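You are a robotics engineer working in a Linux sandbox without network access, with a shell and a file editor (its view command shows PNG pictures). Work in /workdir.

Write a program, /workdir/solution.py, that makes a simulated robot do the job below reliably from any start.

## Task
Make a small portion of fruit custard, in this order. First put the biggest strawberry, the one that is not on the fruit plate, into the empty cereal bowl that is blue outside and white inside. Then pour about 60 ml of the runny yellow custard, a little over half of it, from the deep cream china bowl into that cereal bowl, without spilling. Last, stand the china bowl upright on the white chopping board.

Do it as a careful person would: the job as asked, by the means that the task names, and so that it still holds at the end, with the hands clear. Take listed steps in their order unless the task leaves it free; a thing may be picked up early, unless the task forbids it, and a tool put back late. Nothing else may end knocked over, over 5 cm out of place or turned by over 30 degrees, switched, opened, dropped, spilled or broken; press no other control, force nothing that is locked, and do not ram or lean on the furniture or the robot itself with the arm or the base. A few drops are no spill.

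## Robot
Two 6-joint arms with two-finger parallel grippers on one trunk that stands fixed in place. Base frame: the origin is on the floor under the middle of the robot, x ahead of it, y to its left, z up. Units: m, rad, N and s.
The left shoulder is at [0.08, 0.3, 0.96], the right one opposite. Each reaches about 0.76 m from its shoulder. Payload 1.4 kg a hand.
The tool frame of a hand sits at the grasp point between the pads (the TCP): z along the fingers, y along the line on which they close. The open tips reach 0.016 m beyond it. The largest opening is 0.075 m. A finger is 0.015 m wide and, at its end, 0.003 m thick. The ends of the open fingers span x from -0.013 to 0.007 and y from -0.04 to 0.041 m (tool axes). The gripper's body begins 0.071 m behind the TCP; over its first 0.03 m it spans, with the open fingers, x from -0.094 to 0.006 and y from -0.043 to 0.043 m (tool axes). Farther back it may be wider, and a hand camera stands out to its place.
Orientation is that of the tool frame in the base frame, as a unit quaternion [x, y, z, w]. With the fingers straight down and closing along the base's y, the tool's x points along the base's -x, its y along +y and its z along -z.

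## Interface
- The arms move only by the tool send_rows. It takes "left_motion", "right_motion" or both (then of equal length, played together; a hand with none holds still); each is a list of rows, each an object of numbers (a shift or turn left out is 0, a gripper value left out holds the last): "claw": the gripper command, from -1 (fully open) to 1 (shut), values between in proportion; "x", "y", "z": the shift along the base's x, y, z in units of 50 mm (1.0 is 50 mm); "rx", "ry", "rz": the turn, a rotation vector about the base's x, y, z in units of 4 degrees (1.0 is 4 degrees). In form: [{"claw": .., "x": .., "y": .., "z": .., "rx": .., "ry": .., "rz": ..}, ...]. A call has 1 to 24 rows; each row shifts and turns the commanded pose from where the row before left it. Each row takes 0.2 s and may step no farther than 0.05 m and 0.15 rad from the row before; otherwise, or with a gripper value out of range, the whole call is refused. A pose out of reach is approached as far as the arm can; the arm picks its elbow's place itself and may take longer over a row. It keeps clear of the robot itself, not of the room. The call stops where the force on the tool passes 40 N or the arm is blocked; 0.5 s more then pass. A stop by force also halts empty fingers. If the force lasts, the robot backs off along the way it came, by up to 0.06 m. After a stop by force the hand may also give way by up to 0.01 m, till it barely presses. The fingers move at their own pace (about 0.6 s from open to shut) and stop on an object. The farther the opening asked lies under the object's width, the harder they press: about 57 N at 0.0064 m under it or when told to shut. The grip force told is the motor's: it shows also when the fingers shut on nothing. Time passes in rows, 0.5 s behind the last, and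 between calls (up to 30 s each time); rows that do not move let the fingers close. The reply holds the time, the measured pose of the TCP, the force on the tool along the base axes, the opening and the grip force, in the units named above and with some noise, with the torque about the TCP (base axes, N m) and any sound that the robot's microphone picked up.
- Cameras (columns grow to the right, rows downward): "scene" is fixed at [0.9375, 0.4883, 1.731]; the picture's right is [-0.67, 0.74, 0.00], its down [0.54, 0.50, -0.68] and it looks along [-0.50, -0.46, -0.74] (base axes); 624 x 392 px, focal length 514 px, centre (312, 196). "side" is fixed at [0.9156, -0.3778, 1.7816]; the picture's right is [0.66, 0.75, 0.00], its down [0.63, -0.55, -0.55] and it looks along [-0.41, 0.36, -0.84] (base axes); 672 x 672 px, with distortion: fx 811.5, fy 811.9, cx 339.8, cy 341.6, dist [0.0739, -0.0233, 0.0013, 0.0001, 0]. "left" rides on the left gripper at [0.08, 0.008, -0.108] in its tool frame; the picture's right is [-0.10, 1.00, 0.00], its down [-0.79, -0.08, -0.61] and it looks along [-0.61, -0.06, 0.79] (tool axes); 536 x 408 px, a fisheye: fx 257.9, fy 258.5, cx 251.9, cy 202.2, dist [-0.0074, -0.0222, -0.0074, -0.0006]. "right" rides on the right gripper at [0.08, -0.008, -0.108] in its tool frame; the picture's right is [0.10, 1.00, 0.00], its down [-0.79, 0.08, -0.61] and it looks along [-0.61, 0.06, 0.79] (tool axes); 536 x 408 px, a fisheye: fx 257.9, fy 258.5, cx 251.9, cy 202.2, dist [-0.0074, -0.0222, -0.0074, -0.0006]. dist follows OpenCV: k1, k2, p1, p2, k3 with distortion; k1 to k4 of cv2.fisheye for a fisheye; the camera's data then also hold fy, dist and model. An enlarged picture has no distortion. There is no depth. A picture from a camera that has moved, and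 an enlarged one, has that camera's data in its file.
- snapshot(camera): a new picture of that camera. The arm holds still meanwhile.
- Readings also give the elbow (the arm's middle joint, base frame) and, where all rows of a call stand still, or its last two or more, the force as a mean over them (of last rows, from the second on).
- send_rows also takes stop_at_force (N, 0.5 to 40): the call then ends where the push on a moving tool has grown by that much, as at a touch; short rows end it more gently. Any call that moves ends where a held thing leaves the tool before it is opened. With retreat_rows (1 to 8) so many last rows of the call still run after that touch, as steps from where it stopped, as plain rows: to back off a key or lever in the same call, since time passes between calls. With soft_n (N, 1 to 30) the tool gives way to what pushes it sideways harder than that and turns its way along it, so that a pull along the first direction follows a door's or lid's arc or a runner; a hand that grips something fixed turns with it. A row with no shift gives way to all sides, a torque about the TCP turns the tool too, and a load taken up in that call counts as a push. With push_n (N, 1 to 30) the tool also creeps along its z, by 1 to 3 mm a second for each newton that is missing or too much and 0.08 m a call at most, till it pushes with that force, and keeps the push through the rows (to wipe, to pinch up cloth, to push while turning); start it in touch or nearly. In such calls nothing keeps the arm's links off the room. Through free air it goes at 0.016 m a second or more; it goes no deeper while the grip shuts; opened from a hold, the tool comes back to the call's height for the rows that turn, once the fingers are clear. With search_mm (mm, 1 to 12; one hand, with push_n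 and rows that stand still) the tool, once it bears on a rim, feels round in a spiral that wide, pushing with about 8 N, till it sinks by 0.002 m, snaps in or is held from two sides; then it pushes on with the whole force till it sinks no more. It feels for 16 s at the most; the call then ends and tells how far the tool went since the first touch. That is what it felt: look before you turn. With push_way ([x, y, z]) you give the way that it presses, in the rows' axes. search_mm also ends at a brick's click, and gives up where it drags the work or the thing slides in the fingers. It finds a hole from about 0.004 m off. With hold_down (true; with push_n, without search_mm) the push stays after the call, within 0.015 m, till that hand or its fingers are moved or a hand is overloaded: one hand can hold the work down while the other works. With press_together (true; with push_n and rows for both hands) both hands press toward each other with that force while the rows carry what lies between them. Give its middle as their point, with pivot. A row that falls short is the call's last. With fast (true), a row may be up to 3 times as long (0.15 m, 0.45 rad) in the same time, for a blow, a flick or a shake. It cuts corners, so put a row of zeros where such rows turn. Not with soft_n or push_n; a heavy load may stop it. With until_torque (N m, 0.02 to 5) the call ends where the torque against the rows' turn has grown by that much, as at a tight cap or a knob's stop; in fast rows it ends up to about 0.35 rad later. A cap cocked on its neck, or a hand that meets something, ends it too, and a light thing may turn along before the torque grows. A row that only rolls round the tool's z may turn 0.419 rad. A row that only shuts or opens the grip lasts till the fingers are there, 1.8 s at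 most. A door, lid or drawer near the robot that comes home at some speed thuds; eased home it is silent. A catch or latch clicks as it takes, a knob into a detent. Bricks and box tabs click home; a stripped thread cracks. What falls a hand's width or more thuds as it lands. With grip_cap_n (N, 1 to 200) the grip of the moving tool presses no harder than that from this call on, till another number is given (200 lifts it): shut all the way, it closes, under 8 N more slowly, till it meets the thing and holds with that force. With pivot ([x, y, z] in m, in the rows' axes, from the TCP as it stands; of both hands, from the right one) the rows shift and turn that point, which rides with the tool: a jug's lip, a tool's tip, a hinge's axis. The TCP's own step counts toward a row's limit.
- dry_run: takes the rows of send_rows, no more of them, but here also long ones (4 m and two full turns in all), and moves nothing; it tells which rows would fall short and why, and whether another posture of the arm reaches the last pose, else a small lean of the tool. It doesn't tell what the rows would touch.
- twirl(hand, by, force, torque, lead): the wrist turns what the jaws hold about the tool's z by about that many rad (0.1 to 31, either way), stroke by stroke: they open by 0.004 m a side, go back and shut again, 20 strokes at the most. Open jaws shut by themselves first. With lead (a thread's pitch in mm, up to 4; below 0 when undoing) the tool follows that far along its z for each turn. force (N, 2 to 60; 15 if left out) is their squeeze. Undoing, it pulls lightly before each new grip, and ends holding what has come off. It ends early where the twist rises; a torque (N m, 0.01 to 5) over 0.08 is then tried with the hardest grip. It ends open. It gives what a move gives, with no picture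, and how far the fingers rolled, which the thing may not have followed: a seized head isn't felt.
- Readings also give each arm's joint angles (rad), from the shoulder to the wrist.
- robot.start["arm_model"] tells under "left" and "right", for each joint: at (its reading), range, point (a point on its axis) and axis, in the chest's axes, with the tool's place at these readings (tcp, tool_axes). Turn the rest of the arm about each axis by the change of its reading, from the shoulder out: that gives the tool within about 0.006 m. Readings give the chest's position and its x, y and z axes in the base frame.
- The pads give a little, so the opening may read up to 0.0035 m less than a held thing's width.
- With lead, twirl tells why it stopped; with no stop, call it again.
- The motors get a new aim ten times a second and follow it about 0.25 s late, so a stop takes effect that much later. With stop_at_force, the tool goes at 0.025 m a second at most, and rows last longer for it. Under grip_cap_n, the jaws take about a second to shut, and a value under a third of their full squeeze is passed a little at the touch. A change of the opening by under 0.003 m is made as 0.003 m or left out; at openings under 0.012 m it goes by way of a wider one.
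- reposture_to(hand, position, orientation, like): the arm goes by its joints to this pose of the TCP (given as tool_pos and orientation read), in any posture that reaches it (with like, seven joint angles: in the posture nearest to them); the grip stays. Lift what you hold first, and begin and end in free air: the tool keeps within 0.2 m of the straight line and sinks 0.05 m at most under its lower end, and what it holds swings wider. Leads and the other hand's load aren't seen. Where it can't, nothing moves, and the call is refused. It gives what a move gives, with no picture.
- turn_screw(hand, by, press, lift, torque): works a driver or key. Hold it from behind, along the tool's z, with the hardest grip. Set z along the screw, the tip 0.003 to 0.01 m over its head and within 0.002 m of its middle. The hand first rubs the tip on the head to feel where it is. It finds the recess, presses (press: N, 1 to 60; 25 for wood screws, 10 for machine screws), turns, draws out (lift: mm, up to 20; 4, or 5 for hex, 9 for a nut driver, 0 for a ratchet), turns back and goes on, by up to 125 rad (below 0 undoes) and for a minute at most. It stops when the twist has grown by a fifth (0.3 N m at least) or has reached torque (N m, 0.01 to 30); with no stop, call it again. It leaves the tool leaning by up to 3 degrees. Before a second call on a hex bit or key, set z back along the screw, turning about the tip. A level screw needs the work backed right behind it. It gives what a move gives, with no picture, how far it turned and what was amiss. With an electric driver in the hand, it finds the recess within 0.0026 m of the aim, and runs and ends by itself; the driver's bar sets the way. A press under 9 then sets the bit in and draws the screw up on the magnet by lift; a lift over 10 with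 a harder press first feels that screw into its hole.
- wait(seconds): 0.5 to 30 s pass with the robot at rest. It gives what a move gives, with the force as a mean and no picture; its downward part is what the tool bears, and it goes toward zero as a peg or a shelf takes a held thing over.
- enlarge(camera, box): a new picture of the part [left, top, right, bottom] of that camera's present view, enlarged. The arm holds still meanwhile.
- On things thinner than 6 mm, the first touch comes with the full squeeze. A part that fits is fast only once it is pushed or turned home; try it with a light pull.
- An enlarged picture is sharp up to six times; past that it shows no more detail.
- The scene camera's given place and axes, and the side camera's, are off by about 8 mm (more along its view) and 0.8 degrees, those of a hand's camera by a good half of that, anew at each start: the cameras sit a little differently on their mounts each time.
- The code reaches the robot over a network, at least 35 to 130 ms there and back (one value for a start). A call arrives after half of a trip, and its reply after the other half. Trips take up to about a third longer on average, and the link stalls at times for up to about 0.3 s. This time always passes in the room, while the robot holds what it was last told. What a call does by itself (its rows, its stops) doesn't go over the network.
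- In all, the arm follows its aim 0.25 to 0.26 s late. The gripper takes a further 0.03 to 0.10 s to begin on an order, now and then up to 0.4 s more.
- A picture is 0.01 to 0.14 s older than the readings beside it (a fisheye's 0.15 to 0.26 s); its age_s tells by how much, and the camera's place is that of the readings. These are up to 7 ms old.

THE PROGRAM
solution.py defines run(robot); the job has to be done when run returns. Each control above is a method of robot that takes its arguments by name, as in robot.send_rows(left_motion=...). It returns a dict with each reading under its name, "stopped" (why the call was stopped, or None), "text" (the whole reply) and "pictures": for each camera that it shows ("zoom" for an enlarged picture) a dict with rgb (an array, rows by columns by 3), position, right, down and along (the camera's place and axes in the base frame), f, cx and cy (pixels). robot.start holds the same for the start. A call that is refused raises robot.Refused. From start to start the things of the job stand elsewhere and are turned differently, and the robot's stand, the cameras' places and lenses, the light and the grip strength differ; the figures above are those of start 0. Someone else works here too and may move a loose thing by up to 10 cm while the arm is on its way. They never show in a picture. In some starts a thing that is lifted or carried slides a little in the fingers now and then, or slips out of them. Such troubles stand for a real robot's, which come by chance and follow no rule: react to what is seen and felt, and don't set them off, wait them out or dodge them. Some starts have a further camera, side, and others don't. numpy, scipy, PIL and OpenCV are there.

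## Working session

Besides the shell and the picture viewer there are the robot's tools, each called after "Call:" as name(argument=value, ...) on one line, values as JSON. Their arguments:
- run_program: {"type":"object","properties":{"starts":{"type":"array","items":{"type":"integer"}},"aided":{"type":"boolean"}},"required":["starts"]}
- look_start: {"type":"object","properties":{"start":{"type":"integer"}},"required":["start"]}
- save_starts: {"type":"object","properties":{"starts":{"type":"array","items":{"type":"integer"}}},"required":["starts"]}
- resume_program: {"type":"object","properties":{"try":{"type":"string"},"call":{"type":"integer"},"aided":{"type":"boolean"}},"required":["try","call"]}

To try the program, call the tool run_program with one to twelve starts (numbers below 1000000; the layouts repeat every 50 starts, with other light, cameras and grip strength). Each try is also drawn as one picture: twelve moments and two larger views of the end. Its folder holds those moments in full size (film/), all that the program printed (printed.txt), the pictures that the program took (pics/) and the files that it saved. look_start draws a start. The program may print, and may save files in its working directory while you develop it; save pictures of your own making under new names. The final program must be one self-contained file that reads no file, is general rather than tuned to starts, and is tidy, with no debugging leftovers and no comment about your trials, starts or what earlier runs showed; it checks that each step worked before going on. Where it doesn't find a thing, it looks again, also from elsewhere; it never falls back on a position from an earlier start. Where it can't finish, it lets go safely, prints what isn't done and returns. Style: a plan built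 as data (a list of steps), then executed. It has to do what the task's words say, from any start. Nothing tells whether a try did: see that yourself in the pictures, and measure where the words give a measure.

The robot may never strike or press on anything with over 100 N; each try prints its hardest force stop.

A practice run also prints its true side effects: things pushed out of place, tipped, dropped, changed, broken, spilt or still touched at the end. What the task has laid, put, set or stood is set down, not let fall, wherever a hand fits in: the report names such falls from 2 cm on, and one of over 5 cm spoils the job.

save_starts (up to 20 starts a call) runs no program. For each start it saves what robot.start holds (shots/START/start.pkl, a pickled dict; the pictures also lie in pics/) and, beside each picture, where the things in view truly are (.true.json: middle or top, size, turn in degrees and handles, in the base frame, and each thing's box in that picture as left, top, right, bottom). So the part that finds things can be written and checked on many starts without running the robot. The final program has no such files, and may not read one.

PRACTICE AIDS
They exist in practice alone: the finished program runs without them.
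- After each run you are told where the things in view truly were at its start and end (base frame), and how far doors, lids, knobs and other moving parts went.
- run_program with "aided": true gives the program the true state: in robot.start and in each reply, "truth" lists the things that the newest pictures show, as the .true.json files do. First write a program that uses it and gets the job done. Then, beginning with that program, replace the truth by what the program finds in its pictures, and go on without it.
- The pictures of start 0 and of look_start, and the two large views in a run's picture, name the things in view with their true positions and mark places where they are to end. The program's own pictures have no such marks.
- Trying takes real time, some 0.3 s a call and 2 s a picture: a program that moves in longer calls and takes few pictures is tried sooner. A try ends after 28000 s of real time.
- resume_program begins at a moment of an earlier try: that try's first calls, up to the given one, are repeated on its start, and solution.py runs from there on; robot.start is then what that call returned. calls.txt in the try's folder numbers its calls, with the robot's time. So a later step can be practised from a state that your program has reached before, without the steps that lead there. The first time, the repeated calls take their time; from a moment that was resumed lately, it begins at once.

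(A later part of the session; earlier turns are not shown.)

```bash
cd /workdir; ls; ls dev src; wc -l solution.py src/*.py; cat dev/build.sh; cat dev/sum.sh
```

```text
dev
pics
runs
shots
solution.py
src
start0
dev:
build.sh
e1.py
e2.py
e3.py
e4.py
exp_dump.py
exp_force.py
exp_grip.py
exp_lift.py
fastik.py
kin.py
lib0.py
m1.png
m2.png
mont.py
prof.py
reach.py
reach2.py
reach3.py
rec.py
show.py
src_ctx3
sub.py
sum.sh
summ.py
t1.py
t10.py
t11.py
t12.py
t13.py
t14.py
t2.py
t20.py
t21.py
t22.py
t23.py
t24.py
t25.py
t26.py
t3.py
t4.py
t5.py
t6.py
t7.py
t8.py
t9.py
v1.py
vis0.py

src:
a_head.py
b_vision.py
c_arm.py
d_poses.py
e_job.py
z_debug.py
  1521 solution.py
   134 src/a_head.py
   324 src/b_vision.py
   234 src/c_arm.py
   199 src/d_poses.py
   533 src/e_job.py
    97 src/z_debug.py
  3042 total
#!/bin/sh
# build.sh [dev]: assemble solution.py
cd /workdir
cat src/[a-y]_*.py > solution.py
[ "$1" = dev ] && cat src/z_debug.py >> solution.py
python -c "import ast;ast.parse(open('solution.py').read())" && wc -l solution.py
#!/bin/sh
# sum.sh RUN : short summary of logs
for d in /workdir/runs/$1*; do echo "== $(basename $d)"; grep -E "WIDTH|MOVED|CUSTARD|  X |  ! |touch_down|Traceback|Error|result False" $d/log.txt | grep -v "WIDTH.*0.0[0-9]* -> 0.0[1-4]\|WIDTH.* 0.0[1-4][0-9]* -> 0.00" | sed 's/(calls [0-9-]*)//;s/  */ /g' | cut -c1-${2:-130}; done
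```

```bash
cd /workdir; cat src/a_head.py src/b_vision.py
```

```text
"""Fruit custard: strawberry into the cereal bowl, 60 ml of custard over it, china bowl onto the board.

The fixed cameras tell roughly where things are. The hand cameras measure each thing against the
hand just before it is touched, and the left one reads the custard's level between short pours.
"""
from collections import namedtuple
from contextlib import contextmanager

import cv2
import numpy as np
from scipy.ndimage import map_coordinates
from scipy.optimize import least_squares
from scipy.spatial.transform import Rotation

UP = np.array([0.0, 0.0, 1.0])
DEG = np.pi / 180

PORTION_ML = 60.0
FILLING_ML = 110.0
BERRY_RADIUS = 0.0175
BOARD_SIZE = np.array([0.30, 0.20])

# Heights of the counter, the board's top, the strawberry's middle and the two rims.
COUNTER_Z = 0.900
BOARD_Z = COUNTER_Z + 0.012
BERRY_Z = COUNTER_Z + BERRY_RADIUS
CHINA_Z = COUNTER_Z + 0.051
CEREAL_Z = COUNTER_Z + 0.068


class Trouble(Exception):
    """A step did not work; it may be tried again."""


class OutOfReach(Trouble):
    """No pose of the hand does what is wanted."""


# ---------------------------------------------------------------- geometry

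def unit(v):
    v = np.asarray(v, float)
    return v / np.maximum(np.linalg.norm(v, axis=-1, keepdims=True), 1e-12)


def rot(vector):
    return Rotation.from_rotvec(vector).as_matrix()


def rotvec(matrix):
    return Rotation.from_matrix(matrix).as_rotvec()


def angle_between(a, b):
    return np.arctan2(np.linalg.norm(np.cross(a, b), axis=-1), np.sum(a * b, axis=-1))


def turn_onto(a, b):
    """The shortest turn that takes direction a onto direction b."""
    return rot(unit(np.cross(a, b)) * angle_between(a, b))


def heading(angle):
    angle = np.asarray(angle, float)
    return np.stack([np.cos(angle), np.sin(angle), np.zeros_like(angle)], axis=-1)


def circle(count):
    return heading(np.arange(count) * 2 * np.pi / count)


def flat_distance(a, b):
    return np.linalg.norm((np.asarray(a) - b)[..., :2], axis=-1)


def at_height(point, z):
    return np.array([point[0], point[1], z])


def grid(*axes):
    """All combinations of the given values, one array per axis."""
    return [a.ravel() for a in np.meshgrid(*axes, indexing="ij")]


class BowlShape:
    """A round bowl. Profiles are (radius, height) in mm from the middle of the rim, top down."""

    def __init__(self, outside, inside):
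        self.outside = np.array(outside) / 1000
        self.inside = np.array(inside) / 1000
        self.radius = self.outside[:, 0].max()
        self.height = -self.outside[-1, 1]
        self.floor = self.inside[-1, 1]
        self.levels = np.arange(self.floor, self.inside[0, 1], 0.0001)
        self.volumes = np.cumsum(np.pi * self.inner_radius(self.levels) ** 2) * 0.0001 * 1e6
        self.skin = np.concatenate([circle(72) * r + UP * z for r, z in self.outside])
        outline = np.concatenate([[[0, self.floor]], self.inside[::-1], self.outside])
        start, run = outline[:-1], np.diff(outline, axis=0)
        offset = np.column_stack(grid(np.arange(120), np.arange(-80, 40)))[:, None] / 1000 - start
        share = np.clip(np.sum(offset * run, axis=-1) / np.sum(run * run, axis=-1), 0, 1)
        self.gaps = np.linalg.norm(offset - share[..., None] * run, axis=-1).min(axis=-1).reshape(120, 120)

    def inner_radius(self, level):
        return np.interp(level, self.inside[::-1, 1], self.inside[::-1, 0])

    def millilitres(self, level, tilt):
        """What the bowl holds, tilted, up to a level that is measured from the middle of its rim."""
        radii = self.inner_radius(self.levels)
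        wet = np.clip((level - self.levels * np.cos(tilt)) / (radii * np.sin(tilt) + 1e-6), -1, 1)
        return np.sum(radii ** 2 * (np.arccos(-wet) + wet * np.sqrt(1 - wet ** 2))) * 0.0001 * 1e6

    def level_of(self, millilitres):
        return float(np.interp(millilitres, self.volumes, self.levels))

    def gap(self, points):
        """Distance from the wall (true up to 4 cm) of points that are given from the middle of the rim."""
        cells = [1000 * np.hypot(points[..., 0], points[..., 1]), 1000 * points[..., 2] + 80]
        return map_coordinates(self.gaps, cells, order=1, mode="nearest")


CHINA = BowlShape(
    outside=[(53.4, 0), (54.8, -1.3), (54.3, -5), (53.2, -10), (52, -15), (50.3, -20), (48.3, -25),
             (46, -30), (43.2, -35), (39.6, -40), (34.5, -45), (27, -51)],
    inside=[(51.5, -1), (49.5, -10), (47.5, -16), (45.2, -21.4), (43.6, -25), (41.1, -30), (38, -35),
            (33.5, -40), (25, -44.5)])
CEREAL = BowlShape(
    outside=[(73.8, 0), (75, -2), (72.5, -15), (66, -30), (56, -45), (37, -61), (36, -68)],
    inside=[(72, -1), (69, -15), (62.5, -30), (53.5, -43.7), (48.6, -48.5), (43.8, -52.6), (38.5, -57),
            (33, -61.2)])
BERRY_LUMP = BowlShape(outside=[(10, 20), (21, 8), (21, -17)], inside=[(9, 19), (1, 18)])

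# A thing as seen. For a bowl: the middle of its rim and its axis. For the board: the middle of its top
# and the way of its long side. support tells how well the picture bears it out.
Seen = namedtuple("Seen", "place axis support")

# ---------------------------------------------------------------- pictures

class View:
    """A picture with its camera and the colour measures that the finders use."""

    def __init__(self, picture):
        self.position = np.array(picture["position"], float)
        axes = np.column_stack([picture["right"], picture["down"], picture["along"]])
        self.axes = Rotation.from_matrix(axes).as_matrix()
        self.focal = np.array([picture["f"], picture.get("fy", picture["f"])])
        self.centre = np.array([picture["cx"], picture["cy"]]) - 0.5
        self.model, self.dist = picture.get("model"), picture.get("dist")
        self.size = np.array(picture["rgb"].shape[1::-1])
        rgb = cv2.GaussianBlur(picture["rgb"].astype(np.float32), (0, 0), 0.8)
        red, green, blue = np.moveaxis(rgb, -1, 0)
        self.log = np.log(rgb + 10)
        self.light = np.log(red + 10)
        self.yellow = (np.minimum(red, green) - blue) / ((red + green) / 2 + 10)
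        self.red = (red - np.maximum(green, blue)) / (red + 10)
        self.blue = (blue - np.maximum(red, 0.7 * green)) / (blue + 10)

    def turn_about(self, point, turn):
        self.position = point + turn @ (self.position - point)
        self.axes = turn @ self.axes

    def project(self, points):
        local = (np.asarray(points, float) - self.position) @ self.axes
        across, ahead = local[..., :2], local[..., 2:]
        k = self.dist
        if self.model == "fisheye":
            angle = np.arctan2(np.linalg.norm(across, axis=-1, keepdims=True), ahead)
            s = np.minimum(angle ** 2, 1.7)
            plane = unit(across) * angle * (1 + s * (k[0] + s * (k[1] + s * (k[2] + s * k[3]))))
            plane = np.where(angle > 1.1, 10.0, plane)
        else:
            plane = across / np.maximum(ahead, 1e-3)
            if self.model:
                s = np.minimum(np.sum(plane ** 2, axis=-1, keepdims=True), 1)
                plane = plane * (1 + s * (k[0] + s * (k[1] + s * k[4])))
        return plane * self.focal + self.centre

    def shows(self, points, margin=2):
        pixels = self.project(points)
        return np.all((pixels >= margin) & (pixels < self.size - margin), axis=-1)

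    @staticmethod
    def read(channel, pixels):
        """The channel at an array of pixels; not a number outside the picture."""
        table = np.clip(pixels.reshape(-1, pixels.shape[-2], 2), -99, 9999).astype(np.float32)
        values = cv2.remap(channel, table[..., 0], table[..., 1], cv2.INTER_LINEAR,
                           borderMode=cv2.BORDER_CONSTANT, borderValue=(np.nan,) * 4)
        return values.reshape(pixels.shape[:-1] + channel.shape[2:])


CELL = 0.004
WORK_AREA = np.stack(np.meshgrid(np.arange(0.20, 0.92, CELL), np.arange(-0.70, 0.70, CELL), [0.0],
                                 indexing="ij"), axis=-1)[:, :, 0]
SHOULDERS = np.array([[0.08, 0.3, 0.96], [0.08, -0.3, 0.96]])
FROM_SHOULDER = np.min([flat_distance(WORK_AREA, s) for s in SHOULDERS], axis=0)


def masked_mean(values, kernel, least=0.5):
    """Mean of a top-down map under a kernel; not a number where too little of it is in view."""
    kernel = kernel.astype(np.float32) / kernel.sum()
    seen = np.isfinite(values).astype(np.float32)
    total, share = (cv2.filter2D(m, -1, kernel, borderType=cv2.BORDER_CONSTANT)
                    for m in (np.nan_to_num(values), seen))
    return np.where(share > least, total / np.maximum(share, 1e-3), np.nan)


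def ring_mean(values, inner, outer):
    steps = np.arange(-int(outer / CELL) - 1, int(outer / CELL) + 2) * CELL
    distance = np.hypot(*np.meshgrid(steps, steps))
    return masked_mean(values, (distance >= inner) & (distance <= outer))


def best_spots(view, score_at, height, allowed, count):
    """The best-scoring separate places on a top-down map of the picture at that height."""
    scores = score_at(view.project(WORK_AREA + UP * height))
    scores = np.where(allowed & np.isfinite(scores), scores, 0)
    spots = []
    while len(spots) < count and scores.max() > 0:
        spots.append(WORK_AREA[np.unravel_index(scores.argmax(), scores.shape)] + UP * height)
        scores[flat_distance(WORK_AREA, spots[-1]) < 0.05] = 0
    return spots


def find_edges(view, channel, points, next_points, middle, reach):
    """For points on an outline: the nearest strong edge in the picture, its normal and its strength."""
    pixels = view.project(points)
    along = unit(view.project(next_points) - pixels)
    normals = np.column_stack([along[:, 1], -along[:, 0]])
    normals *= np.sign(np.sum((pixels - view.project(middle)) * normals, axis=1, keepdims=True))
    steps = np.arange(-np.ceil(reach) - 1, np.ceil(reach) + 1.1, 0.5)
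    profile = view.read(channel, pixels[:, None] + steps[:, None] * normals[:, None])
    drop = np.nan_to_num(profile[:, :-4] - profile[:, 4:])
    if drop.ndim == 3:
        drop = np.linalg.norm(drop * [0.7, 0.7, 0.4], axis=-1)
    steps = steps[2:-2]
    peak = np.clip((drop * np.exp(-0.5 * (steps / steps[-1]) ** 2)).argmax(axis=1), 1, len(steps) - 2)
    before, top, after = (drop[np.arange(len(drop)), peak + k] for k in (-1, 0, 1))
    shift = steps[peak] + 0.25 * np.clip((before - after) / np.minimum(before - 2 * top + after, -1e-6), -2, 2)
    return pixels + shift[:, None] * normals, normals, top


def fit_outline(view, shape, outlines, start, reaches, tilt_doubt):
    """Move a bowl's model until its outlines lie on edges in the picture.

    outlines(eye) gives (channel, points, next points) in the bowl's frame for a camera at eye.
    """
    upright = turn_onto(UP, start.axis)
    x = np.concatenate([start.place, [0, 0]])

    def frame(x):
        return upright @ rot([x[3], x[4], 0])

    for reach in reaches:
        rim, axes = x[:3], frame(x)
        scale = np.ptp(view.project(rim + circle(16) * shape.radius @ axes.T), axis=0).max() / (2 * shape.radius)
        if not view.shows(rim, -50) or scale > 1e4:
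            return Seen(start.place, start.axis, 0.0)
        parts = [(points, *find_edges(view, channel, rim + points @ axes.T, rim + onward @ axes.T,
                                      rim + points.mean(axis=0) @ axes.T, max(reach * scale, 2.5)))
                 for channel, points, onward in outlines((view.position - rim) @ axes) if len(points) > 5]
        model, found, normals, strength = (np.concatenate(column) for column in zip(*parts))
        weight = np.clip(strength / 0.15, 0, 1)

        def misses(x):
            return np.sum((view.project(x[:3] + model @ frame(x).T) - found) * normals, axis=1)

        softness = max(0.6, reach * scale / 6)
        x = least_squares(
            lambda x: np.concatenate([softness * np.arctan(misses(x) / softness) * weight, x[3:] / tilt_doubt]),
            x, x_scale=[0.01, 0.01, 0.01, 0.1, 0.1], max_nfev=20).x
    confirmed = (np.abs(misses(x)) < max(1.0, 0.0007 * scale)) & (strength > 0.05)
    return Seen(x[:3], frame(x)[:, 2], confirmed.mean())


def rim_crossing(eye, points):
    """How far from a bowl's axis the lines of sight to points pass the plane of its rim."""
    return np.linalg.norm(points[..., :2] + (eye - points)[..., :2]
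                          * (-points[..., 2:] / (eye[2] - points[..., 2:])), axis=-1)


def fit_cereal(view, start, reaches=(0.016, 0.010, 0.005, 0.003, 0.002)):
    rim = circle(120) * CEREAL.outside[0, 0] - UP * 0.0004
    return fit_outline(view, CEREAL, lambda eye: [(view.light, rim, np.roll(rim, -1, axis=0))],
                       start, reaches, tilt_doubt=0.15)


def fit_china(view, start, millilitres):
    """Fit the china bowl by its silhouette and by the part of its rim that has custard behind it."""
    level = CHINA.level_of(millilitres)
    lip = circle(120) * CHINA.inside[0, 0] + UP * CHINA.inside[0, 1]

    def outlines(eye):
        sight = (CHINA.skin - eye) @ turn_onto(UP, unit(-eye))
        flat = sight[:, :2] / sight[:, 2:]
        hull = cv2.convexHull(flat.astype(np.float32), returnPoints=False)[:, 0]
        hull = np.append(hull, hull[0])
        length = np.concatenate([[0], np.cumsum(np.linalg.norm(np.diff(flat[hull], axis=0), axis=1))])
        marks = np.linspace(0, length[-1], 120, endpoint=False)
        points, onward = (np.column_stack([np.interp(m, length, c) for c in CHINA.skin[hull].T])
                          for m in (marks, marks + length[-1] / 500))
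        behind = lip + (lip - eye) * (level - lip[0, 2]) / min(lip[0, 2] - eye[2], -1e-4)
        edged = flat_distance(behind, 0) < CHINA.inner_radius(level) - 0.005
        return [(view.log, points, onward), (view.yellow, lip[edged], np.roll(lip, -1, axis=0)[edged])]

    return fit_outline(view, CHINA, outlines, start, (0.010, 0.007, 0.004, 0.002, 0.0015), tilt_doubt=0.1)


def custard_in(view, shape, bowl, up):
    """Millilitres under the level line at which a bowl's inner wall turns yellow; None without such a line."""
    axes = turn_onto(UP, bowl.axis)
    wall = circle(120) * shape.inner_radius(shape.levels)[:, None, None] + UP * shape.levels[:, None, None]
    in_sight = rim_crossing((view.position - bowl.place) @ axes, wall) < shape.inside[0, 0] - 0.003
    yellow = np.where(in_sight, view.read(view.yellow, view.project(bowl.place + wall @ axes.T)), np.nan)
    height = wall @ (up @ axes)
    step = np.clip(yellow[:-12] - yellow[12:], -0.3, 0.3)
    usable = np.isfinite(step) & (height[12:] - height[:-12] > 0.0005)
    borders = np.arange(-0.07, 0, 0.0002)
    total, count = (np.histogram(height[6:-6][usable], borders, weights=w)[0] for w in (step[usable], None))
    line = total / np.maximum(count, 50)
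    if line.max() < 0.04:
        return None
    weight = np.maximum(line - 0.6 * line.max(), 0) * (np.abs(np.arange(len(line)) - line.argmax()) <= 6)
    return shape.millilitres(np.average(borders[1:] - 0.0001, weights=weight), angle_between(bowl.axis, up))


def search_area(near, limit):
    return FROM_SHOULDER < limit if near is None else flat_distance(WORK_AREA, near) < 0.15


def upright_bowls(view, score, fit, height, sunk, near):
    """Bowls fitted at the best-scoring spots and at the place expected; the score looks at what lies sunk under the rim."""
    starts = [spot + UP * sunk for z in height - sunk + np.array([-0.015, 0, 0.015])
              for spot in best_spots(view, score, z, search_area(near, 0.82), 2)]
    bowls = [fit(Seen(start, UP, 0)) for start in starts + ([] if near is None else [near])]
    return [bowl for bowl in sorted(bowls, key=lambda bowl: -bowl.support)
            if bowl.support > 0.55 and angle_between(bowl.axis, UP) < 20 * DEG and abs(bowl.place[2] - height) < 0.08]


def find_cereal(view, near=None):
    """The bowl that is white inside and blue outside."""
    def score(pixels):
        light, blue = view.read(view.light, pixels), np.clip(view.read(view.blue, pixels) - 0.1, 0, 0.3)
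        paler = np.minimum(ring_mean(light, 0.058, 0.071), ring_mean(light, 0, 0.058) + 0.3)
        bluer = ring_mean(blue, 0.075, 0.092) - 2 * ring_mean(blue, 0, 0.072)
        return paler - ring_mean(light, 0.078, 0.092) + 12 * bluer

    def blue_outside(bowl):
        points = bowl.place + CEREAL.skin
        in_sight = (rim_crossing(view.position - bowl.place, CEREAL.skin) > CEREAL.radius + 0.002) & view.shows(points)
        blue = view.read(view.blue, view.project(points))[in_sight]
        return np.mean(blue > 0.15) > 0.25 if len(blue) > 20 else bowl.support > 0.7

    bowls = upright_bowls(view, score, lambda start: fit_cereal(view, start), CEREAL_Z, 0, near)
    return next(filter(blue_outside, bowls), None)


def find_china(view, near=None, millilitres=FILLING_ML):
    """The cream bowl with custard in it. Where it is expected, the custard may be hidden or glare."""
    def score(pixels):
        yellow = np.clip(view.read(view.yellow, pixels), 0, 0.6)
        pool = sum(ring_mean(yellow, 0, radius) for radius in (0.02, 0.032, 0.044)) / 3
        return pool - 0.5 * np.maximum(ring_mean(yellow, 0.060, 0.076), 0.2)

    def is_china(bowl):
        pool = bowl.place + circle(40) * np.linspace(0, 0.04, 9)[:, None, None]
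        return (np.mean(view.read(view.yellow, view.project(pool)) > 0.3) > 0.12
                or near is not None and np.linalg.norm(bowl.place - near) < 0.035 and bowl.support > 0.65)

    bowls = upright_bowls(view, score, lambda start: fit_china(view, start, millilitres),
                          CHINA_Z if near is None else near[2], -CHINA.level_of(millilitres) / 2, near)
    return next(filter(is_china, bowls), None)


def berry_in(view, cereal):
    inside = cereal.place + circle(40) * np.linspace(0.005, 0.045, 9)[:, None, None] + UP * (CEREAL.floor + 0.025)
    return np.mean(view.read(view.red, view.project(inside)) > 0.35) > 0.03


def red_blob(view, spot):
    """Direction and apparent radius (rad) of the red patch that the camera sees at spot."""
    sight = spot - view.position
    steps = np.linspace(-1, 1, 121) * 2.6 * BERRY_RADIUS / np.linalg.norm(sight)
    frame = turn_onto(UP, unit(sight))
    rays = np.stack(np.meshgrid(steps, steps, [1.0]), axis=-1)[:, :, 0] @ frame.T
    red = np.nan_to_num(view.read(view.red, view.project(view.position + rays)))
    mask = (red > 0.62 * np.percentile(red[45:76, 45:76], 85)) & (red > 0.25)
    mask = cv2.morphologyEx(mask.astype(np.uint8), cv2.MORPH_OPEN, np.ones((5, 5), np.uint8))
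    contours = cv2.findContours(mask, cv2.RETR_EXTERNAL, cv2.CHAIN_APPROX_NONE)[0]
    if not contours:
        return None
    moments = cv2.moments(cv2.convexHull(max(contours, key=cv2.contourArea)))
    x, y = (np.interp(moments[m] / moments["m00"], np.arange(121), steps) for m in ("m10", "m01"))
    return unit(frame @ [x, y, 1]), np.sqrt(moments["m00"] / np.pi) * (steps[1] - steps[0])


def find_berry(view, near=None):
    """The strawberry that lies by itself on the counter; its distance follows from its height and size."""
    def score(pixels):
        red = np.clip((view.read(view.red, pixels) - 0.3) / 0.2, 0, 1)
        return ring_mean(red, 0, 0.016) - 4 * ring_mean(red, 0.040, 0.075) - 0.3

    for spot in best_spots(view, score, BERRY_Z, search_area(near, 0.70), 3):
        blob = red_blob(view, spot)
        if blob is None:
            continue
        ray, radius = blob
        by_size, by_height = BERRY_RADIUS / np.sin(radius), (BERRY_Z - view.position[2]) / ray[2]
        if 0.7 < by_size / by_height < 1.4:
            weights = [(0.04 * by_size) ** -2, (0.005 / ray[2]) ** -2]
            return Seen(view.position + ray * np.average([by_size, by_height], weights=weights), UP, 1.0)
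    return None


def find_board(view, near=None):
    """The chopping board: an even, pale rectangle of its size with darker surroundings."""
    light = view.read(view.log[..., 1].copy(), view.project(WORK_AREA + UP * BOARD_Z))
    filled = np.nan_to_num(light)
    rough = np.minimum(np.abs(light - cv2.medianBlur(filled, 5)), 0.06)
    tinted = np.abs(view.read(view.yellow, view.project(WORK_AREA + UP * BOARD_Z)))
    pale = np.clip(light - np.nanpercentile(light, 50) - 0.2, -0.3, 0.5) - 8 * rough - np.maximum(tinted - 0.15, 0)
    pale = np.nan_to_num(np.where(np.isfinite(light), pale, 0)).astype(np.float32)
    steps = np.arange(-52, 53) * CELL
    x, y = np.meshgrid(steps, steps, indexing="ij")
    allowed = search_area(near, 0.72)
    best = None
    for yaw in np.arange(0, 180, 3) * DEG:
        beyond = np.maximum(np.abs(x * np.cos(yaw) + y * np.sin(yaw)) - BOARD_SIZE[0] / 2,
                            np.abs(y * np.cos(yaw) - x * np.sin(yaw)) - BOARD_SIZE[1] / 2)
        inside, border, around = beyond < 0, (beyond < 0) & (beyond > -0.015), (beyond >= 0) & (beyond < 0.015)
        kernel = inside / inside.sum() + border / border.sum() - around / around.sum()
        score = cv2.filter2D(pale, -1, kernel.astype(np.float32), borderType=cv2.BORDER_CONSTANT) * allowed
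        if best is None or score.max() > best.support:
            middle = WORK_AREA[np.unravel_index(score.argmax(), score.shape)] + UP * BOARD_Z
            best = Seen(middle, heading(yaw), score.max())
    return best if best.support > 0.3 else None


def fingertip_pixel(view, guess, outward, slant):
    """The tip of a dark finger that rises from the picture's lower edge, searched around guess."""
    pixels = np.stack(np.meshgrid(*[np.arange(-25, 25.1, 0.5)] * 2), axis=-1) + guess
    share = np.linspace(0, 1, 8)[:, None]
    edges = [(np.zeros((4, 2)), [0, -1]),
             ([-3 * outward, 4] + share * [30 * slant, 30], [-outward, 0]),
             ([2 * outward, 1] + share * [18 * outward + 26 * slant, 25], [0.8 * outward, -0.6])]
    light = view.log.mean(axis=-1)
    contrast = sum(np.clip(view.read(light, pixels + point + 2 * np.array(normal))
                           - view.read(light, pixels + point - 2 * np.array(normal)), -1, 0.5)
                   for points, normal in edges for point in points)
    return pixels[np.unravel_index(np.nanargmax(contrast), contrast.shape)]


def camera_offset(view, position, axes):
    """How far a hand camera sits from its stated place (tool axes), told by the open fingertips."""
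    tips = position + np.array([[0.0064, -0.039, 0.0153], [0.0064, 0.039, 0.0153]]) @ axes.T
    slant = -axes[:, 0] @ view.axes[:, 0]
    seen = [fingertip_pixel(view, guess, outward, slant) for guess, outward in zip(view.project(tips), (-1, 1))]
    fit = least_squares(lambda shift: np.append(view.project(tips - axes @ shift) - seen, shift / 0.005),
                        np.zeros(3), x_scale=0.001)
    return fit.x if np.abs(fit.fun).max() < 3.5 else np.zeros(3)
```

```bash
cd /workdir; cat src/c_arm.py src/d_poses.py
```

```text
# ---------------------------------------------------------------- arms

JOINTS = [0, 1, 3, 4, 5, 6]
FINGERS_DOWN = np.diag([-1.0, 1.0, -1.0])
FULL_OPENING = 0.075


class Arm:
    """The kinematics of one arm, for many postures at once."""

    def __init__(self, start, side):
        model, chest = start["arm_model"][side], np.array(start["chest position"])
        self.zero = np.array(model["at"])[JOINTS]
        self.pivots = np.array(model["point"])[JOINTS] + chest
        self.axles = unit(np.array(model["axis"])[JOINTS])
        self.tcp = np.array(model["tcp"]) + chest
        self.tool = Rotation.from_matrix(np.array(model["tool_axes"]).T).as_matrix()
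        # A margin on every joint, and a wide one before the elbow stretches out.
        self.low, self.high = (np.array(model["range"])[JOINTS] + [0.08, -0.08]).T
        self.low[2] = 0.42

    def bearing(self, points):
        offset = np.asarray(points) - self.pivots[0]
        return np.arctan2(offset[..., 1], offset[..., 0])

    def chain(self, postures):
        """Tool positions and axes, with each joint's pivot and axle."""
        turn, shift = np.tile(np.eye(3), (len(postures), 1, 1)), 0
        pivots, axles = [], []
        for pivot, axle, angles in zip(self.pivots, self.axles, (postures - self.zero).T):
            pivots.append(turn @ pivot + shift)
            axles.append(turn @ axle)
            turn = turn @ rot(angles[:, None] * axle)
            shift = pivots[-1] - turn @ pivot
        return turn @ self.tcp + shift, turn @ self.tool, np.stack(pivots, 1), np.stack(axles, 1)

    def poses(self, postures):
        return self.chain(postures)[:2]

    def solve(self, positions, axes):
        """Postures for tool poses, and which of the poses they reach."""
        postures = np.tile([0, 0.6, 1.2, 0.5, 1.57, 0], (len(positions), 1))
        postures[:, 0] = self.bearing(positions) * self.axles[0, 2]
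        for _ in range(25):
            tcp, tool, pivots, axles = self.chain(postures)
            miss = np.hstack([positions - tcp, 0.2 * rotvec(axes @ tool.transpose(0, 2, 1))])
            slopes = np.concatenate([np.cross(axles, tcp[:, None] - pivots), 0.2 * axles], axis=2)
            step = np.linalg.solve(slopes @ slopes.transpose(0, 2, 1) + 1e-4 * np.eye(6),
                                   slopes @ miss[..., None])[..., 0]
            step /= np.maximum(1, 2 * np.abs(step).max(axis=1, keepdims=True))
            postures = np.clip(postures + step, self.low, self.high)
        return postures, np.linalg.norm(miss, axis=1) < 0.001


def hand_skin(opening):
    """Points on the fingers, the gripper's body, the camera and the wrist, in the tool's frame."""
    z, share, side, outer = grid(np.linspace(0.007, -0.065, 10), [0, 0.5, 1], [-1, 1], [0, 1])
    slanted = np.interp(z, [-0.06, -0.04, 0.015], [-0.09, -0.05, -0.007])
    thickness = np.interp(z, [-0.05, -0.02, 0.015], [0.0235, 0.0095, 0.003])
    fingers = np.column_stack([0.007 + share * (slanted - 0.007), side * (opening / 2 + outer * thickness), z])
    body = np.column_stack(grid(np.linspace(-0.094, 0.006, 6), np.linspace(-0.048, 0.048, 9), [-0.07, -0.10]))
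    camera = np.column_stack(grid([0.074, 0.100], [-0.02, 0, 0.02], [-0.105, -0.131]))
    boom = np.linspace([0, 0, -0.128], [0.075, 0, -0.114], 8)
    wrist = np.concatenate([circle(12) * 0.04 + [-0.044, 0, z] for z in (-0.13, -0.17, -0.21, -0.25)])
    return np.concatenate([fingers, body, camera, boom, wrist])


def placed(points, positions, axes):
    """Points of the tool's frame at each of the poses."""
    return positions[:, None] + points @ axes.transpose(0, 2, 1)


class Hand:
    """One arm with its gripper and camera. Its pose is the readings put right by shift and lean."""

    def __init__(self, robot, side, readings):
        self.robot, self.side, self.readings = robot, side, readings
        self.arm = Arm(robot.start, side)
        self.outward = 1 if side == "left" else -1
        self.shift, self.lean = np.zeros(3), np.eye(3)
        self.holds = None
        self.rest = self.solve(self.position[None] + [-0.03, 0, 0.145], rot([[0, -15 * DEG, 0]]) @ self.axes)[0][0]
        self.camera = View(robot.start["pictures"][side])
        self.camera_offset = camera_offset(self.camera, self.position, self.axes)
        self.camera.position = self.axes.T @ (self.camera.position - self.position)
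        self.camera.axes = self.axes.T @ self.camera.axes

    def reading(self, name):
        return self.readings[f"{self.side}_{name}"]

    @property
    def position(self):
        return self.reading("tool_pos") + self.shift

    @property
    def axes(self):
        return Rotation.from_quat(self.reading("orientation")).as_matrix() @ self.lean

    @property
    def posture(self):
        return np.array(self.reading("joint angles"))[JOINTS]

    def solve(self, positions, axes):
        return self.arm.solve(positions - self.shift, axes @ self.lean.T)

    def send(self, rows, **options):
        for first in range(0, len(rows), 24):
            reply = self.robot.send_rows(**{f"{self.side}_motion": rows[first:first + 24]}, **options)
            self.readings.update(reply)
            if reply["stopped"]:
                raise Trouble(f"the {self.side} arm was stopped: {reply['stopped']}")

    def wait(self, seconds):
        self.readings.update(self.robot.wait(seconds=seconds))

    def follow(self, positions, axes):
        """Step from each pose to the next, beginning where the hand is."""
        steps = np.hstack([np.diff(positions, axis=0) / 0.05,
                           rotvec(axes[1:] @ axes[:-1].transpose(0, 2, 1)) / (4 * DEG)])
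        self.send([dict(zip(("x", "y", "z", "rx", "ry", "rz"), step)) for step in steps.tolist()])

    def glide(self, position, axes=None, step=0.02, turn=0.08):
        """Go in a straight line, by at most step (m) and turn (rad) in a row."""
        shift = position - self.position
        swing = np.zeros(3) if axes is None else rotvec(axes @ self.axes.T)
        rows = int(max(np.linalg.norm(shift) / step, np.linalg.norm(swing) / turn)) + 1
        share = np.linspace(0, 1, rows + 1)[:, None]
        self.follow(shift * share, rot(swing * share))

    def settle(self, position, axes, step=0.01, turn=0.05, tolerance=0.002):
        """Glide, then make up for what the soft joints leave undone."""
        for _ in range(5):
            self.glide(position, axes, step, turn)
            if (np.linalg.norm(position - self.position) < tolerance
                    and np.linalg.norm(rotvec(axes @ self.axes.T)) < 1.5 * DEG):
                return
        if np.linalg.norm(position - self.position) > 0.012:
            raise Trouble(f"the {self.side} hand does not get to its place")

    def swing(self, posture):
        """Go to a posture by the joints."""
        for _ in range(3):
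            positions, axes = self.arm.poses(np.linspace(self.posture, posture, 30))
            longest = max(np.linalg.norm(np.diff(positions, axis=0), axis=1).max() / 0.035,
                          np.linalg.norm(rotvec(axes[1:] @ axes[:-1].transpose(0, 2, 1)), axis=1).max() / 0.12)
            self.follow(*self.arm.poses(np.linspace(self.posture, posture, int(longest * 29) + 2)))
            if np.abs(self.posture - posture).max() < 0.2:
                return
        raise Trouble(f"the {self.side} arm does not get to its posture")

    def travel(self, position, axes):
        self.swing(self.solve(position[None], axes[None])[0][0])

    def rise(self, height=1.0):
        """Go straight up until all of the hand is at least that high."""
        lowest = placed(hand_skin(FULL_OPENING), self.position[None], self.axes[None])[..., 2].min()
        if lowest < height - 0.01:
            self.glide(self.position + UP * (height - lowest))

    def withdraw(self, aside=0.0):
        """Go to the resting posture in front of the counter, turned outward by aside (rad)."""
        self.rise()
        self.swing(self.rest + np.eye(6)[0] * self.outward * self.arm.axles[0, 2] * aside)

    def come_down(self, position, axes):
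        """Settle on a pose from above; where something holds the hand up just short of it, ease off and stay there."""
        self.glide(position, axes, step=0.008, turn=0.05)
        short = self.position[2] - position[2]
        if short > 0.002:
            self.glide(position, axes)
            if self.position[2] - position[2] > 0.7 * short:
                self.glide(self.position + UP * (2 * short + 0.004))
                if short > 0.018:
                    raise Trouble(f"something is in the way of the {self.side} hand")
                position = position + UP * (short + 0.001)
        if np.linalg.norm(position - self.position) > 0.002:
            self.settle(position, axes, tolerance=0.003)

    def touch_down(self, height):
        """Sink in short steps till the hand stays behind them, near the height where its load should land.

        The first steps may go into the joints' friction, so a halt counts only after the hand has sunk.
        """
        heights = [self.position[2]]
        while heights[-1] > height - 0.03 and len(heights) < 18:
            self.glide(self.position - UP * 0.005, step=0.003)
            heights.append(self.position[2])
            under_way = heights[0] - heights[-1] > 0.005 or len(heights) > 6
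            if under_way and len(heights) > 2 and heights[-3] - heights[-1] < 0.003 and heights[-1] < height + 0.025:
                self.glide(self.position + UP * 0.004)
                return
        raise Trouble("nothing is there to stand on")

    def open(self, opening=FULL_OPENING):
        self.holds = None
        self.send([{"claw": 1 - 2 * opening / FULL_OPENING}])

    def shut(self, force):
        self.send([{"claw": 1.0}, {}, {}], grip_cap_n=force)

    def view_of(self, picture):
        view = View(picture)
        view.position = view.position + self.shift
        view.turn_about(self.position, self.axes @ self.lean @ self.axes.T)
        view.position = view.position + self.axes @ self.camera_offset
        return view

    def look(self):
        return self.view_of(self.robot.snapshot(camera=self.side)["pictures"][self.side])

    def look_closely(self, points):
        """An enlarged view of the given points."""
        pixels = self.camera.project((points - self.position) @ self.axes)
        return self.view_of(enlarged(self.robot, self.side, pixels, self.camera.size))

    def level_by(self, thing, height):
        """Take a thing that stands upright at a known height as plumb line and gauge; gives where it then is."""
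        turn = turn_onto(thing.axis, UP)
        place = self.position + turn @ (thing.place - self.position)
        self.lean = self.lean @ self.axes.T @ turn @ self.axes
        self.shift = self.shift + UP * (height - place[2])
        return at_height(place, height)

    def grip_on(self, bowl):
        """A bowl's pose in the tool's frame."""
        return Seen((bowl.place - self.position) @ self.axes, bowl.axis @ self.axes, bowl.support)


def enlarged(robot, camera, pixels, size):
    low = np.clip(pixels.min(axis=0), 0, size - 40)
    high = np.clip(pixels.max(axis=0), low + 40, size)
    return robot.enlarge(camera=camera, box=[int(v) for v in (*low, *high)])["pictures"]["zoom"]


# ---------------------------------------------------------------- choosing poses

BERRY_AHEAD = 0.004
BERRY_OPENING = 0.048
RIM_OPENING = 0.0375
BERRY_HOVER = 0.085
RIM_HOVERS = (0.08, 0.044)
CARRY_Z = CEREAL_Z + CHINA.height + 0.019
LANDING = 0.018
EASY_REACH = 0.65
MOST_DRAW = 0.038
LEAST_MARGIN = 0.042


def about_up(angles):
    return rot(np.multiply.outer(angles, UP))


def over(hand, positions, height):
    """Higher up and drawn back toward the shoulder, which keeps it in reach."""
    return positions + UP * height - 0.55 * height * heading(hand.arm.bearing(positions))


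def board_margin(board, points):
    """How far inside the board's edges points lie."""
    local = (points - board.place) @ np.array([board.axis, np.cross(UP, board.axis)]).T
    return np.min(BOARD_SIZE / 2 - np.abs(local), axis=-1)


def bowl_obstacle(shape, place):
    return lambda points: shape.gap(points - place)


def board_obstacle(board):
    return lambda points: np.maximum(-board_margin(board, points), points[..., 2] - BOARD_Z)


def choose(hand, stages, merit, skin, obstacles, what):
    """Index of the best candidate whose poses are in reach and clear of the obstacles at every stage."""
    alive = np.arange(len(merit))
    room, elbow = np.full(len(merit), 0.018), np.full(len(merit), 0.9)
    for positions, axes in stages:
        postures, reached = hand.solve(positions[alive], axes[alive])
        alive, postures = alive[reached], postures[reached]
        points = placed(skin, positions[alive], axes[alive])
        gaps = [points[:, skin[:, 2] < -0.05, 2] - COUNTER_Z] + [gap(points) for gap in obstacles]
        room[alive] = np.minimum(room[alive], np.hstack(gaps).min(axis=1))
        elbow[alive] = np.minimum(elbow[alive], postures[:, 2])
        alive = alive[room[alive] > 0.005]
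        if not len(alive):
            raise OutOfReach(f"the {hand.side} hand cannot reach {what}")
    return alive[np.argmax((merit + 100 * room + 1.5 * elbow)[alive])]


def turning_cost(hand, axes):
    return 0.3 * np.linalg.norm(rotvec(axes @ hand.axes.T), axis=1)


def leaning_axes(hand, place, veer, pitch, roll):
    """Fingers down, then pitched away from the shoulder and rolled about themselves."""
    return about_up(hand.arm.bearing(place) + veer) @ rot(np.outer(pitch, [0, -1, 0])) @ FINGERS_DOWN @ about_up(roll)


def berry_grip_pose(hand, berry, obstacles):
    """A pose round the strawberry that has both fingertips about equally high over the counter."""
    veer, pitch, roll = grid(np.arange(-60, 61, 10) * DEG, np.arange(10, 56, 5) * DEG, np.arange(-20, 21, 10) * DEG)
    axes = leaning_axes(hand, berry, veer, pitch, roll)
    positions = berry - axes[:, :, 2] * BERRY_AHEAD
    merit = -1.5 * pitch - 0.3 * np.abs(veer) - 8 * np.abs(axes[:, 2, 1]) - turning_cost(hand, axes)
    best = choose(hand, [(positions, axes), (positions + UP * BERRY_HOVER, axes)], merit, hand_skin(FULL_OPENING),
                  obstacles, "the strawberry")
    return positions[best], axes[best]


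def berry_release_pose(hand, cereal, obstacles):
    """A pose that has the strawberry as low in the cereal bowl as the hand's size and reach allow."""
    pitch, roll, beyond, lift = grid(np.arange(34, 75, 4) * DEG, np.arange(-45, 46, 15) * DEG,
                                     np.arange(-0.04, 0.025, 0.008), [0.005, 0.010, 0.015, 0.022, 0.029, 0.036])
    axes = leaning_axes(hand, cereal, 0 * pitch, pitch, roll)
    berries = (cereal + np.outer(beyond, heading(hand.arm.bearing(cereal)))
               + np.outer(CEREAL.floor + BERRY_RADIUS + lift, UP))
    positions = berries - axes[:, :, 2] * BERRY_AHEAD
    merit = (-50 * lift - 60 * np.maximum(lift - 0.015, 0) - 10 * np.abs(beyond) - 0.6 * np.abs(roll) - 0.5 * pitch
             - 500 * np.maximum(BERRY_RADIUS + 0.004 - CEREAL.gap(berries - cereal), 0) - turning_cost(hand, axes))
    stages = [(over(hand, positions, height), axes) for height in (0, 0.03, CEREAL_Z + 0.065 - positions[:, 2:])]
    best = choose(hand, stages, merit, hand_skin(BERRY_OPENING), obstacles, "into the cereal bowl")
    return positions[best], axes[best]


def rim_pinch(hand, radius, depth, wall_lean, slant):
    """A bowl in the tool's frame, pinched by its outward wall with the fingers slanting along the rim."""
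    axes = rot([0, -wall_lean, 0]) @ rot([-slant, 0, 0]) @ np.array([[0, -hand.outward, 0], [1, 0, 0], [0, 0, -1.0]])
    return Seen(np.array([radius, 0, depth]) @ axes, UP @ axes, 1.0)


def china_pinch(hand):
    return rim_pinch(hand, 0.049, 0.016, 19 * DEG, 56 * DEG)


def cereal_pinches(hand):
    return [rim_pinch(hand, 0.070, 0.010, 16 * DEG, slant * DEG) for slant in range(44, 69, 4)]


def holding(grip, rims, frames):
    """Tool poses that put a held bowl at rims, turned to frames (x from the fingers across the bowl)."""
    across = unit(grip.place - grip.axis * (grip.place @ grip.axis))
    axes = frames @ np.array([across, np.cross(grip.axis, across), grip.axis])
    return rims - axes @ grip.place, axes


def rim_grip_pose(hand, rim, pinches, obstacles, draw=0.0):
    """A pose to pinch a bowl's wall from, with room to come down on it and to draw it nearer."""
    yaw, bearing = np.arange(10, 111, 4) * DEG, hand.arm.bearing(rim)
    frames = about_up(bearing - hand.outward * yaw)
    positions, axes = map(np.concatenate, zip(*[holding(pinch, rim, frames) for pinch in pinches]))
    merit = -np.tile(np.abs(yaw - 60 * DEG), len(pinches)) - turning_cost(hand, axes)
    stages = [(over(hand, positions, height), axes) for height in (0, *RIM_HOVERS)]
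    stages.append((positions - draw * heading(bearing), axes))
    best = choose(hand, stages, merit, hand_skin(RIM_OPENING), obstacles, "the bowl's rim")
    return positions[best], axes[best]


# How to pour: the point under the lip, the bowl's yaw, and the way of the lip in the bowl's frame.
Pour = namedtuple("Pour", "target yaw lip")


def pouring(hand, grip, pour, tilt):
    """Tool poses with the china bowl tilted about its lip, which comes forward and down before it drips."""
    frames = about_up(pour.yaw) @ rot(np.cross(UP, heading(pour.lip)) * np.asarray(tilt)[..., None])
    height = np.interp(tilt, [0, 22 * DEG, 50 * DEG], [CARRY_Z - CEREAL_Z, 0.050, 0.031])
    back = np.interp(tilt, [0, 16 * DEG], [0.02, 0])[..., None] * heading(hand.arm.bearing(pour.target))
    lip = (frames @ heading(pour.lip)[..., None])[..., 0] * CHINA.radius
    return holding(grip, pour.target + np.multiply.outer(height, UP) - back - lip, frames)


def pour_plan(hand, grip, cereal):
    yaw, lip, nearer = grid(np.arange(32, 93, 6) * DEG, np.arange(5, 76, 10) * DEG, np.arange(0, 0.041, 0.008))
    bearing = hand.arm.bearing(cereal)
    targets = cereal - 0.012 * heading(bearing + yaw + lip) - np.outer(nearer, heading(bearing))
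    pours = Pour(targets, bearing + yaw, lip)
    stages = [pouring(hand, grip, pours, tilt * DEG) for tilt in (16, 0, 35, 52)]
    merit = (-0.5 * np.abs(lip - 45 * DEG) - 0.5 * np.abs(yaw - 62 * DEG) - 25 * nearer
             - turning_cost(hand, stages[1][1]))
    best = choose(hand, stages, merit, hand_skin(0.005), [bowl_obstacle(CEREAL, cereal)], "over the cereal bowl")
    return Pour(*(values[best] for values in pours))


def places_on(board):
    """Places for the rim of the china bowl as it stands on the board, and how good each is."""
    along, across = grid(*[np.linspace(-half, half, int(half / 0.004)) for half in BOARD_SIZE / 2 - LEAST_MARGIN])
    rims = board.place + np.outer(along, board.axis) + np.outer(across, np.cross(UP, board.axis)) + UP * CHINA.height
    return rims, 40 * np.minimum(board_margin(board, rims), 0.08)


def places_between(home, board, cereal):
    """Free places on the counter between the china bowl's own and the board, the better where the left hand reaches."""
    x, y = grid(np.linspace(home[0], board.place[0], 5), np.linspace(home[1], board.place[1], 60))
    rims = np.column_stack([x, y, np.full(len(x), CHINA_Z)])
    room = np.minimum(flat_distance(rims, cereal) - CEREAL.radius, -board_margin(board, rims)) - CHINA.radius
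    worth = 40 * np.minimum(room, 0.04) - 40 * np.maximum(flat_distance(rims, SHOULDERS[0]) - 0.62, 0)
    return rims[room > 0.01], worth[room > 0.01]


def standing_pose(hand, grip, rims, worth, obstacles):
    """A pose that stands the held china bowl at the best of the given places for its rim."""
    index, yaw = grid(np.arange(len(rims)), np.arange(36, 85, 12) * DEG)
    positions, axes = holding(grip, rims[index], about_up(hand.arm.bearing(rims[index]) - hand.outward * yaw))
    merit = (worth[index] - 0.3 * np.abs(yaw - 60 * DEG) - np.linalg.norm(positions - hand.position, axis=1)
             - turning_cost(hand, axes))
    stages = [(positions + UP * LANDING, axes), (positions + UP * 0.003, axes),
              (over(hand, positions, CARRY_Z - rims[0, 2]), axes)]
    skin = np.concatenate([hand_skin(RIM_OPENING), grip.place + circle(36) * CHINA.radius @ turn_onto(UP, grip.axis).T])
    best = choose(hand, stages, merit, skin, obstacles, "a place for the china bowl")
    return positions[best], axes[best]


def viewing_posture(hand, place):
    """A posture that shows the camera place from above, with the hand well off to its own side of it."""
    skin = hand_skin(0)[::5]
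    sights = place + np.concatenate([circle(8) * 0.085, circle(8) * 0.06 + [0.03, -0.06 * hand.outward, 0.07]])
    random = np.random.default_rng(0)
    postures = random.uniform(hand.arm.low, hand.arm.high, (20000, 6))
    for spread in (0.3, 0.2, 0.1, 0.05, 0.03):
        positions, axes = hand.arm.poses(postures)
        points = placed(skin, positions, axes)
        local = (sights - positions[:, None]) @ axes - hand.camera.position
        x, y, z = np.moveaxis(unit(local) @ hand.camera.axes, -1, 0)
        hidden = np.maximum.reduce([y + 0.2 - 0.5 * np.abs(x), -0.62 - y, 0.68 - z, np.zeros_like(x)]).max(axis=1)
        intrusion = np.maximum.reduce([1.06 - points[..., 2], points[..., 0] - place[0] - 0.04, 0.22 - points[..., 0],
                                       0.09 - hand.outward * (points[..., 1] - place[1])]).max(axis=1)
        eye = positions + axes @ hand.camera.position - place
        merit = (np.minimum(unit(eye)[:, 2], 0.85) - 2 * np.abs(np.linalg.norm(eye, axis=1) - 0.3) - 4 * hidden
                 - 20 * np.maximum(intrusion, 0) - 0.03 * np.linalg.norm(postures - hand.posture, axis=1))
        best = postures[np.argsort(-merit)[:40]]
        postures = np.repeat(best, 100, axis=0) + random.normal(0, spread, (4000, 6))
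        postures = np.clip(postures, hand.arm.low, hand.arm.high)
    return best[0]
```

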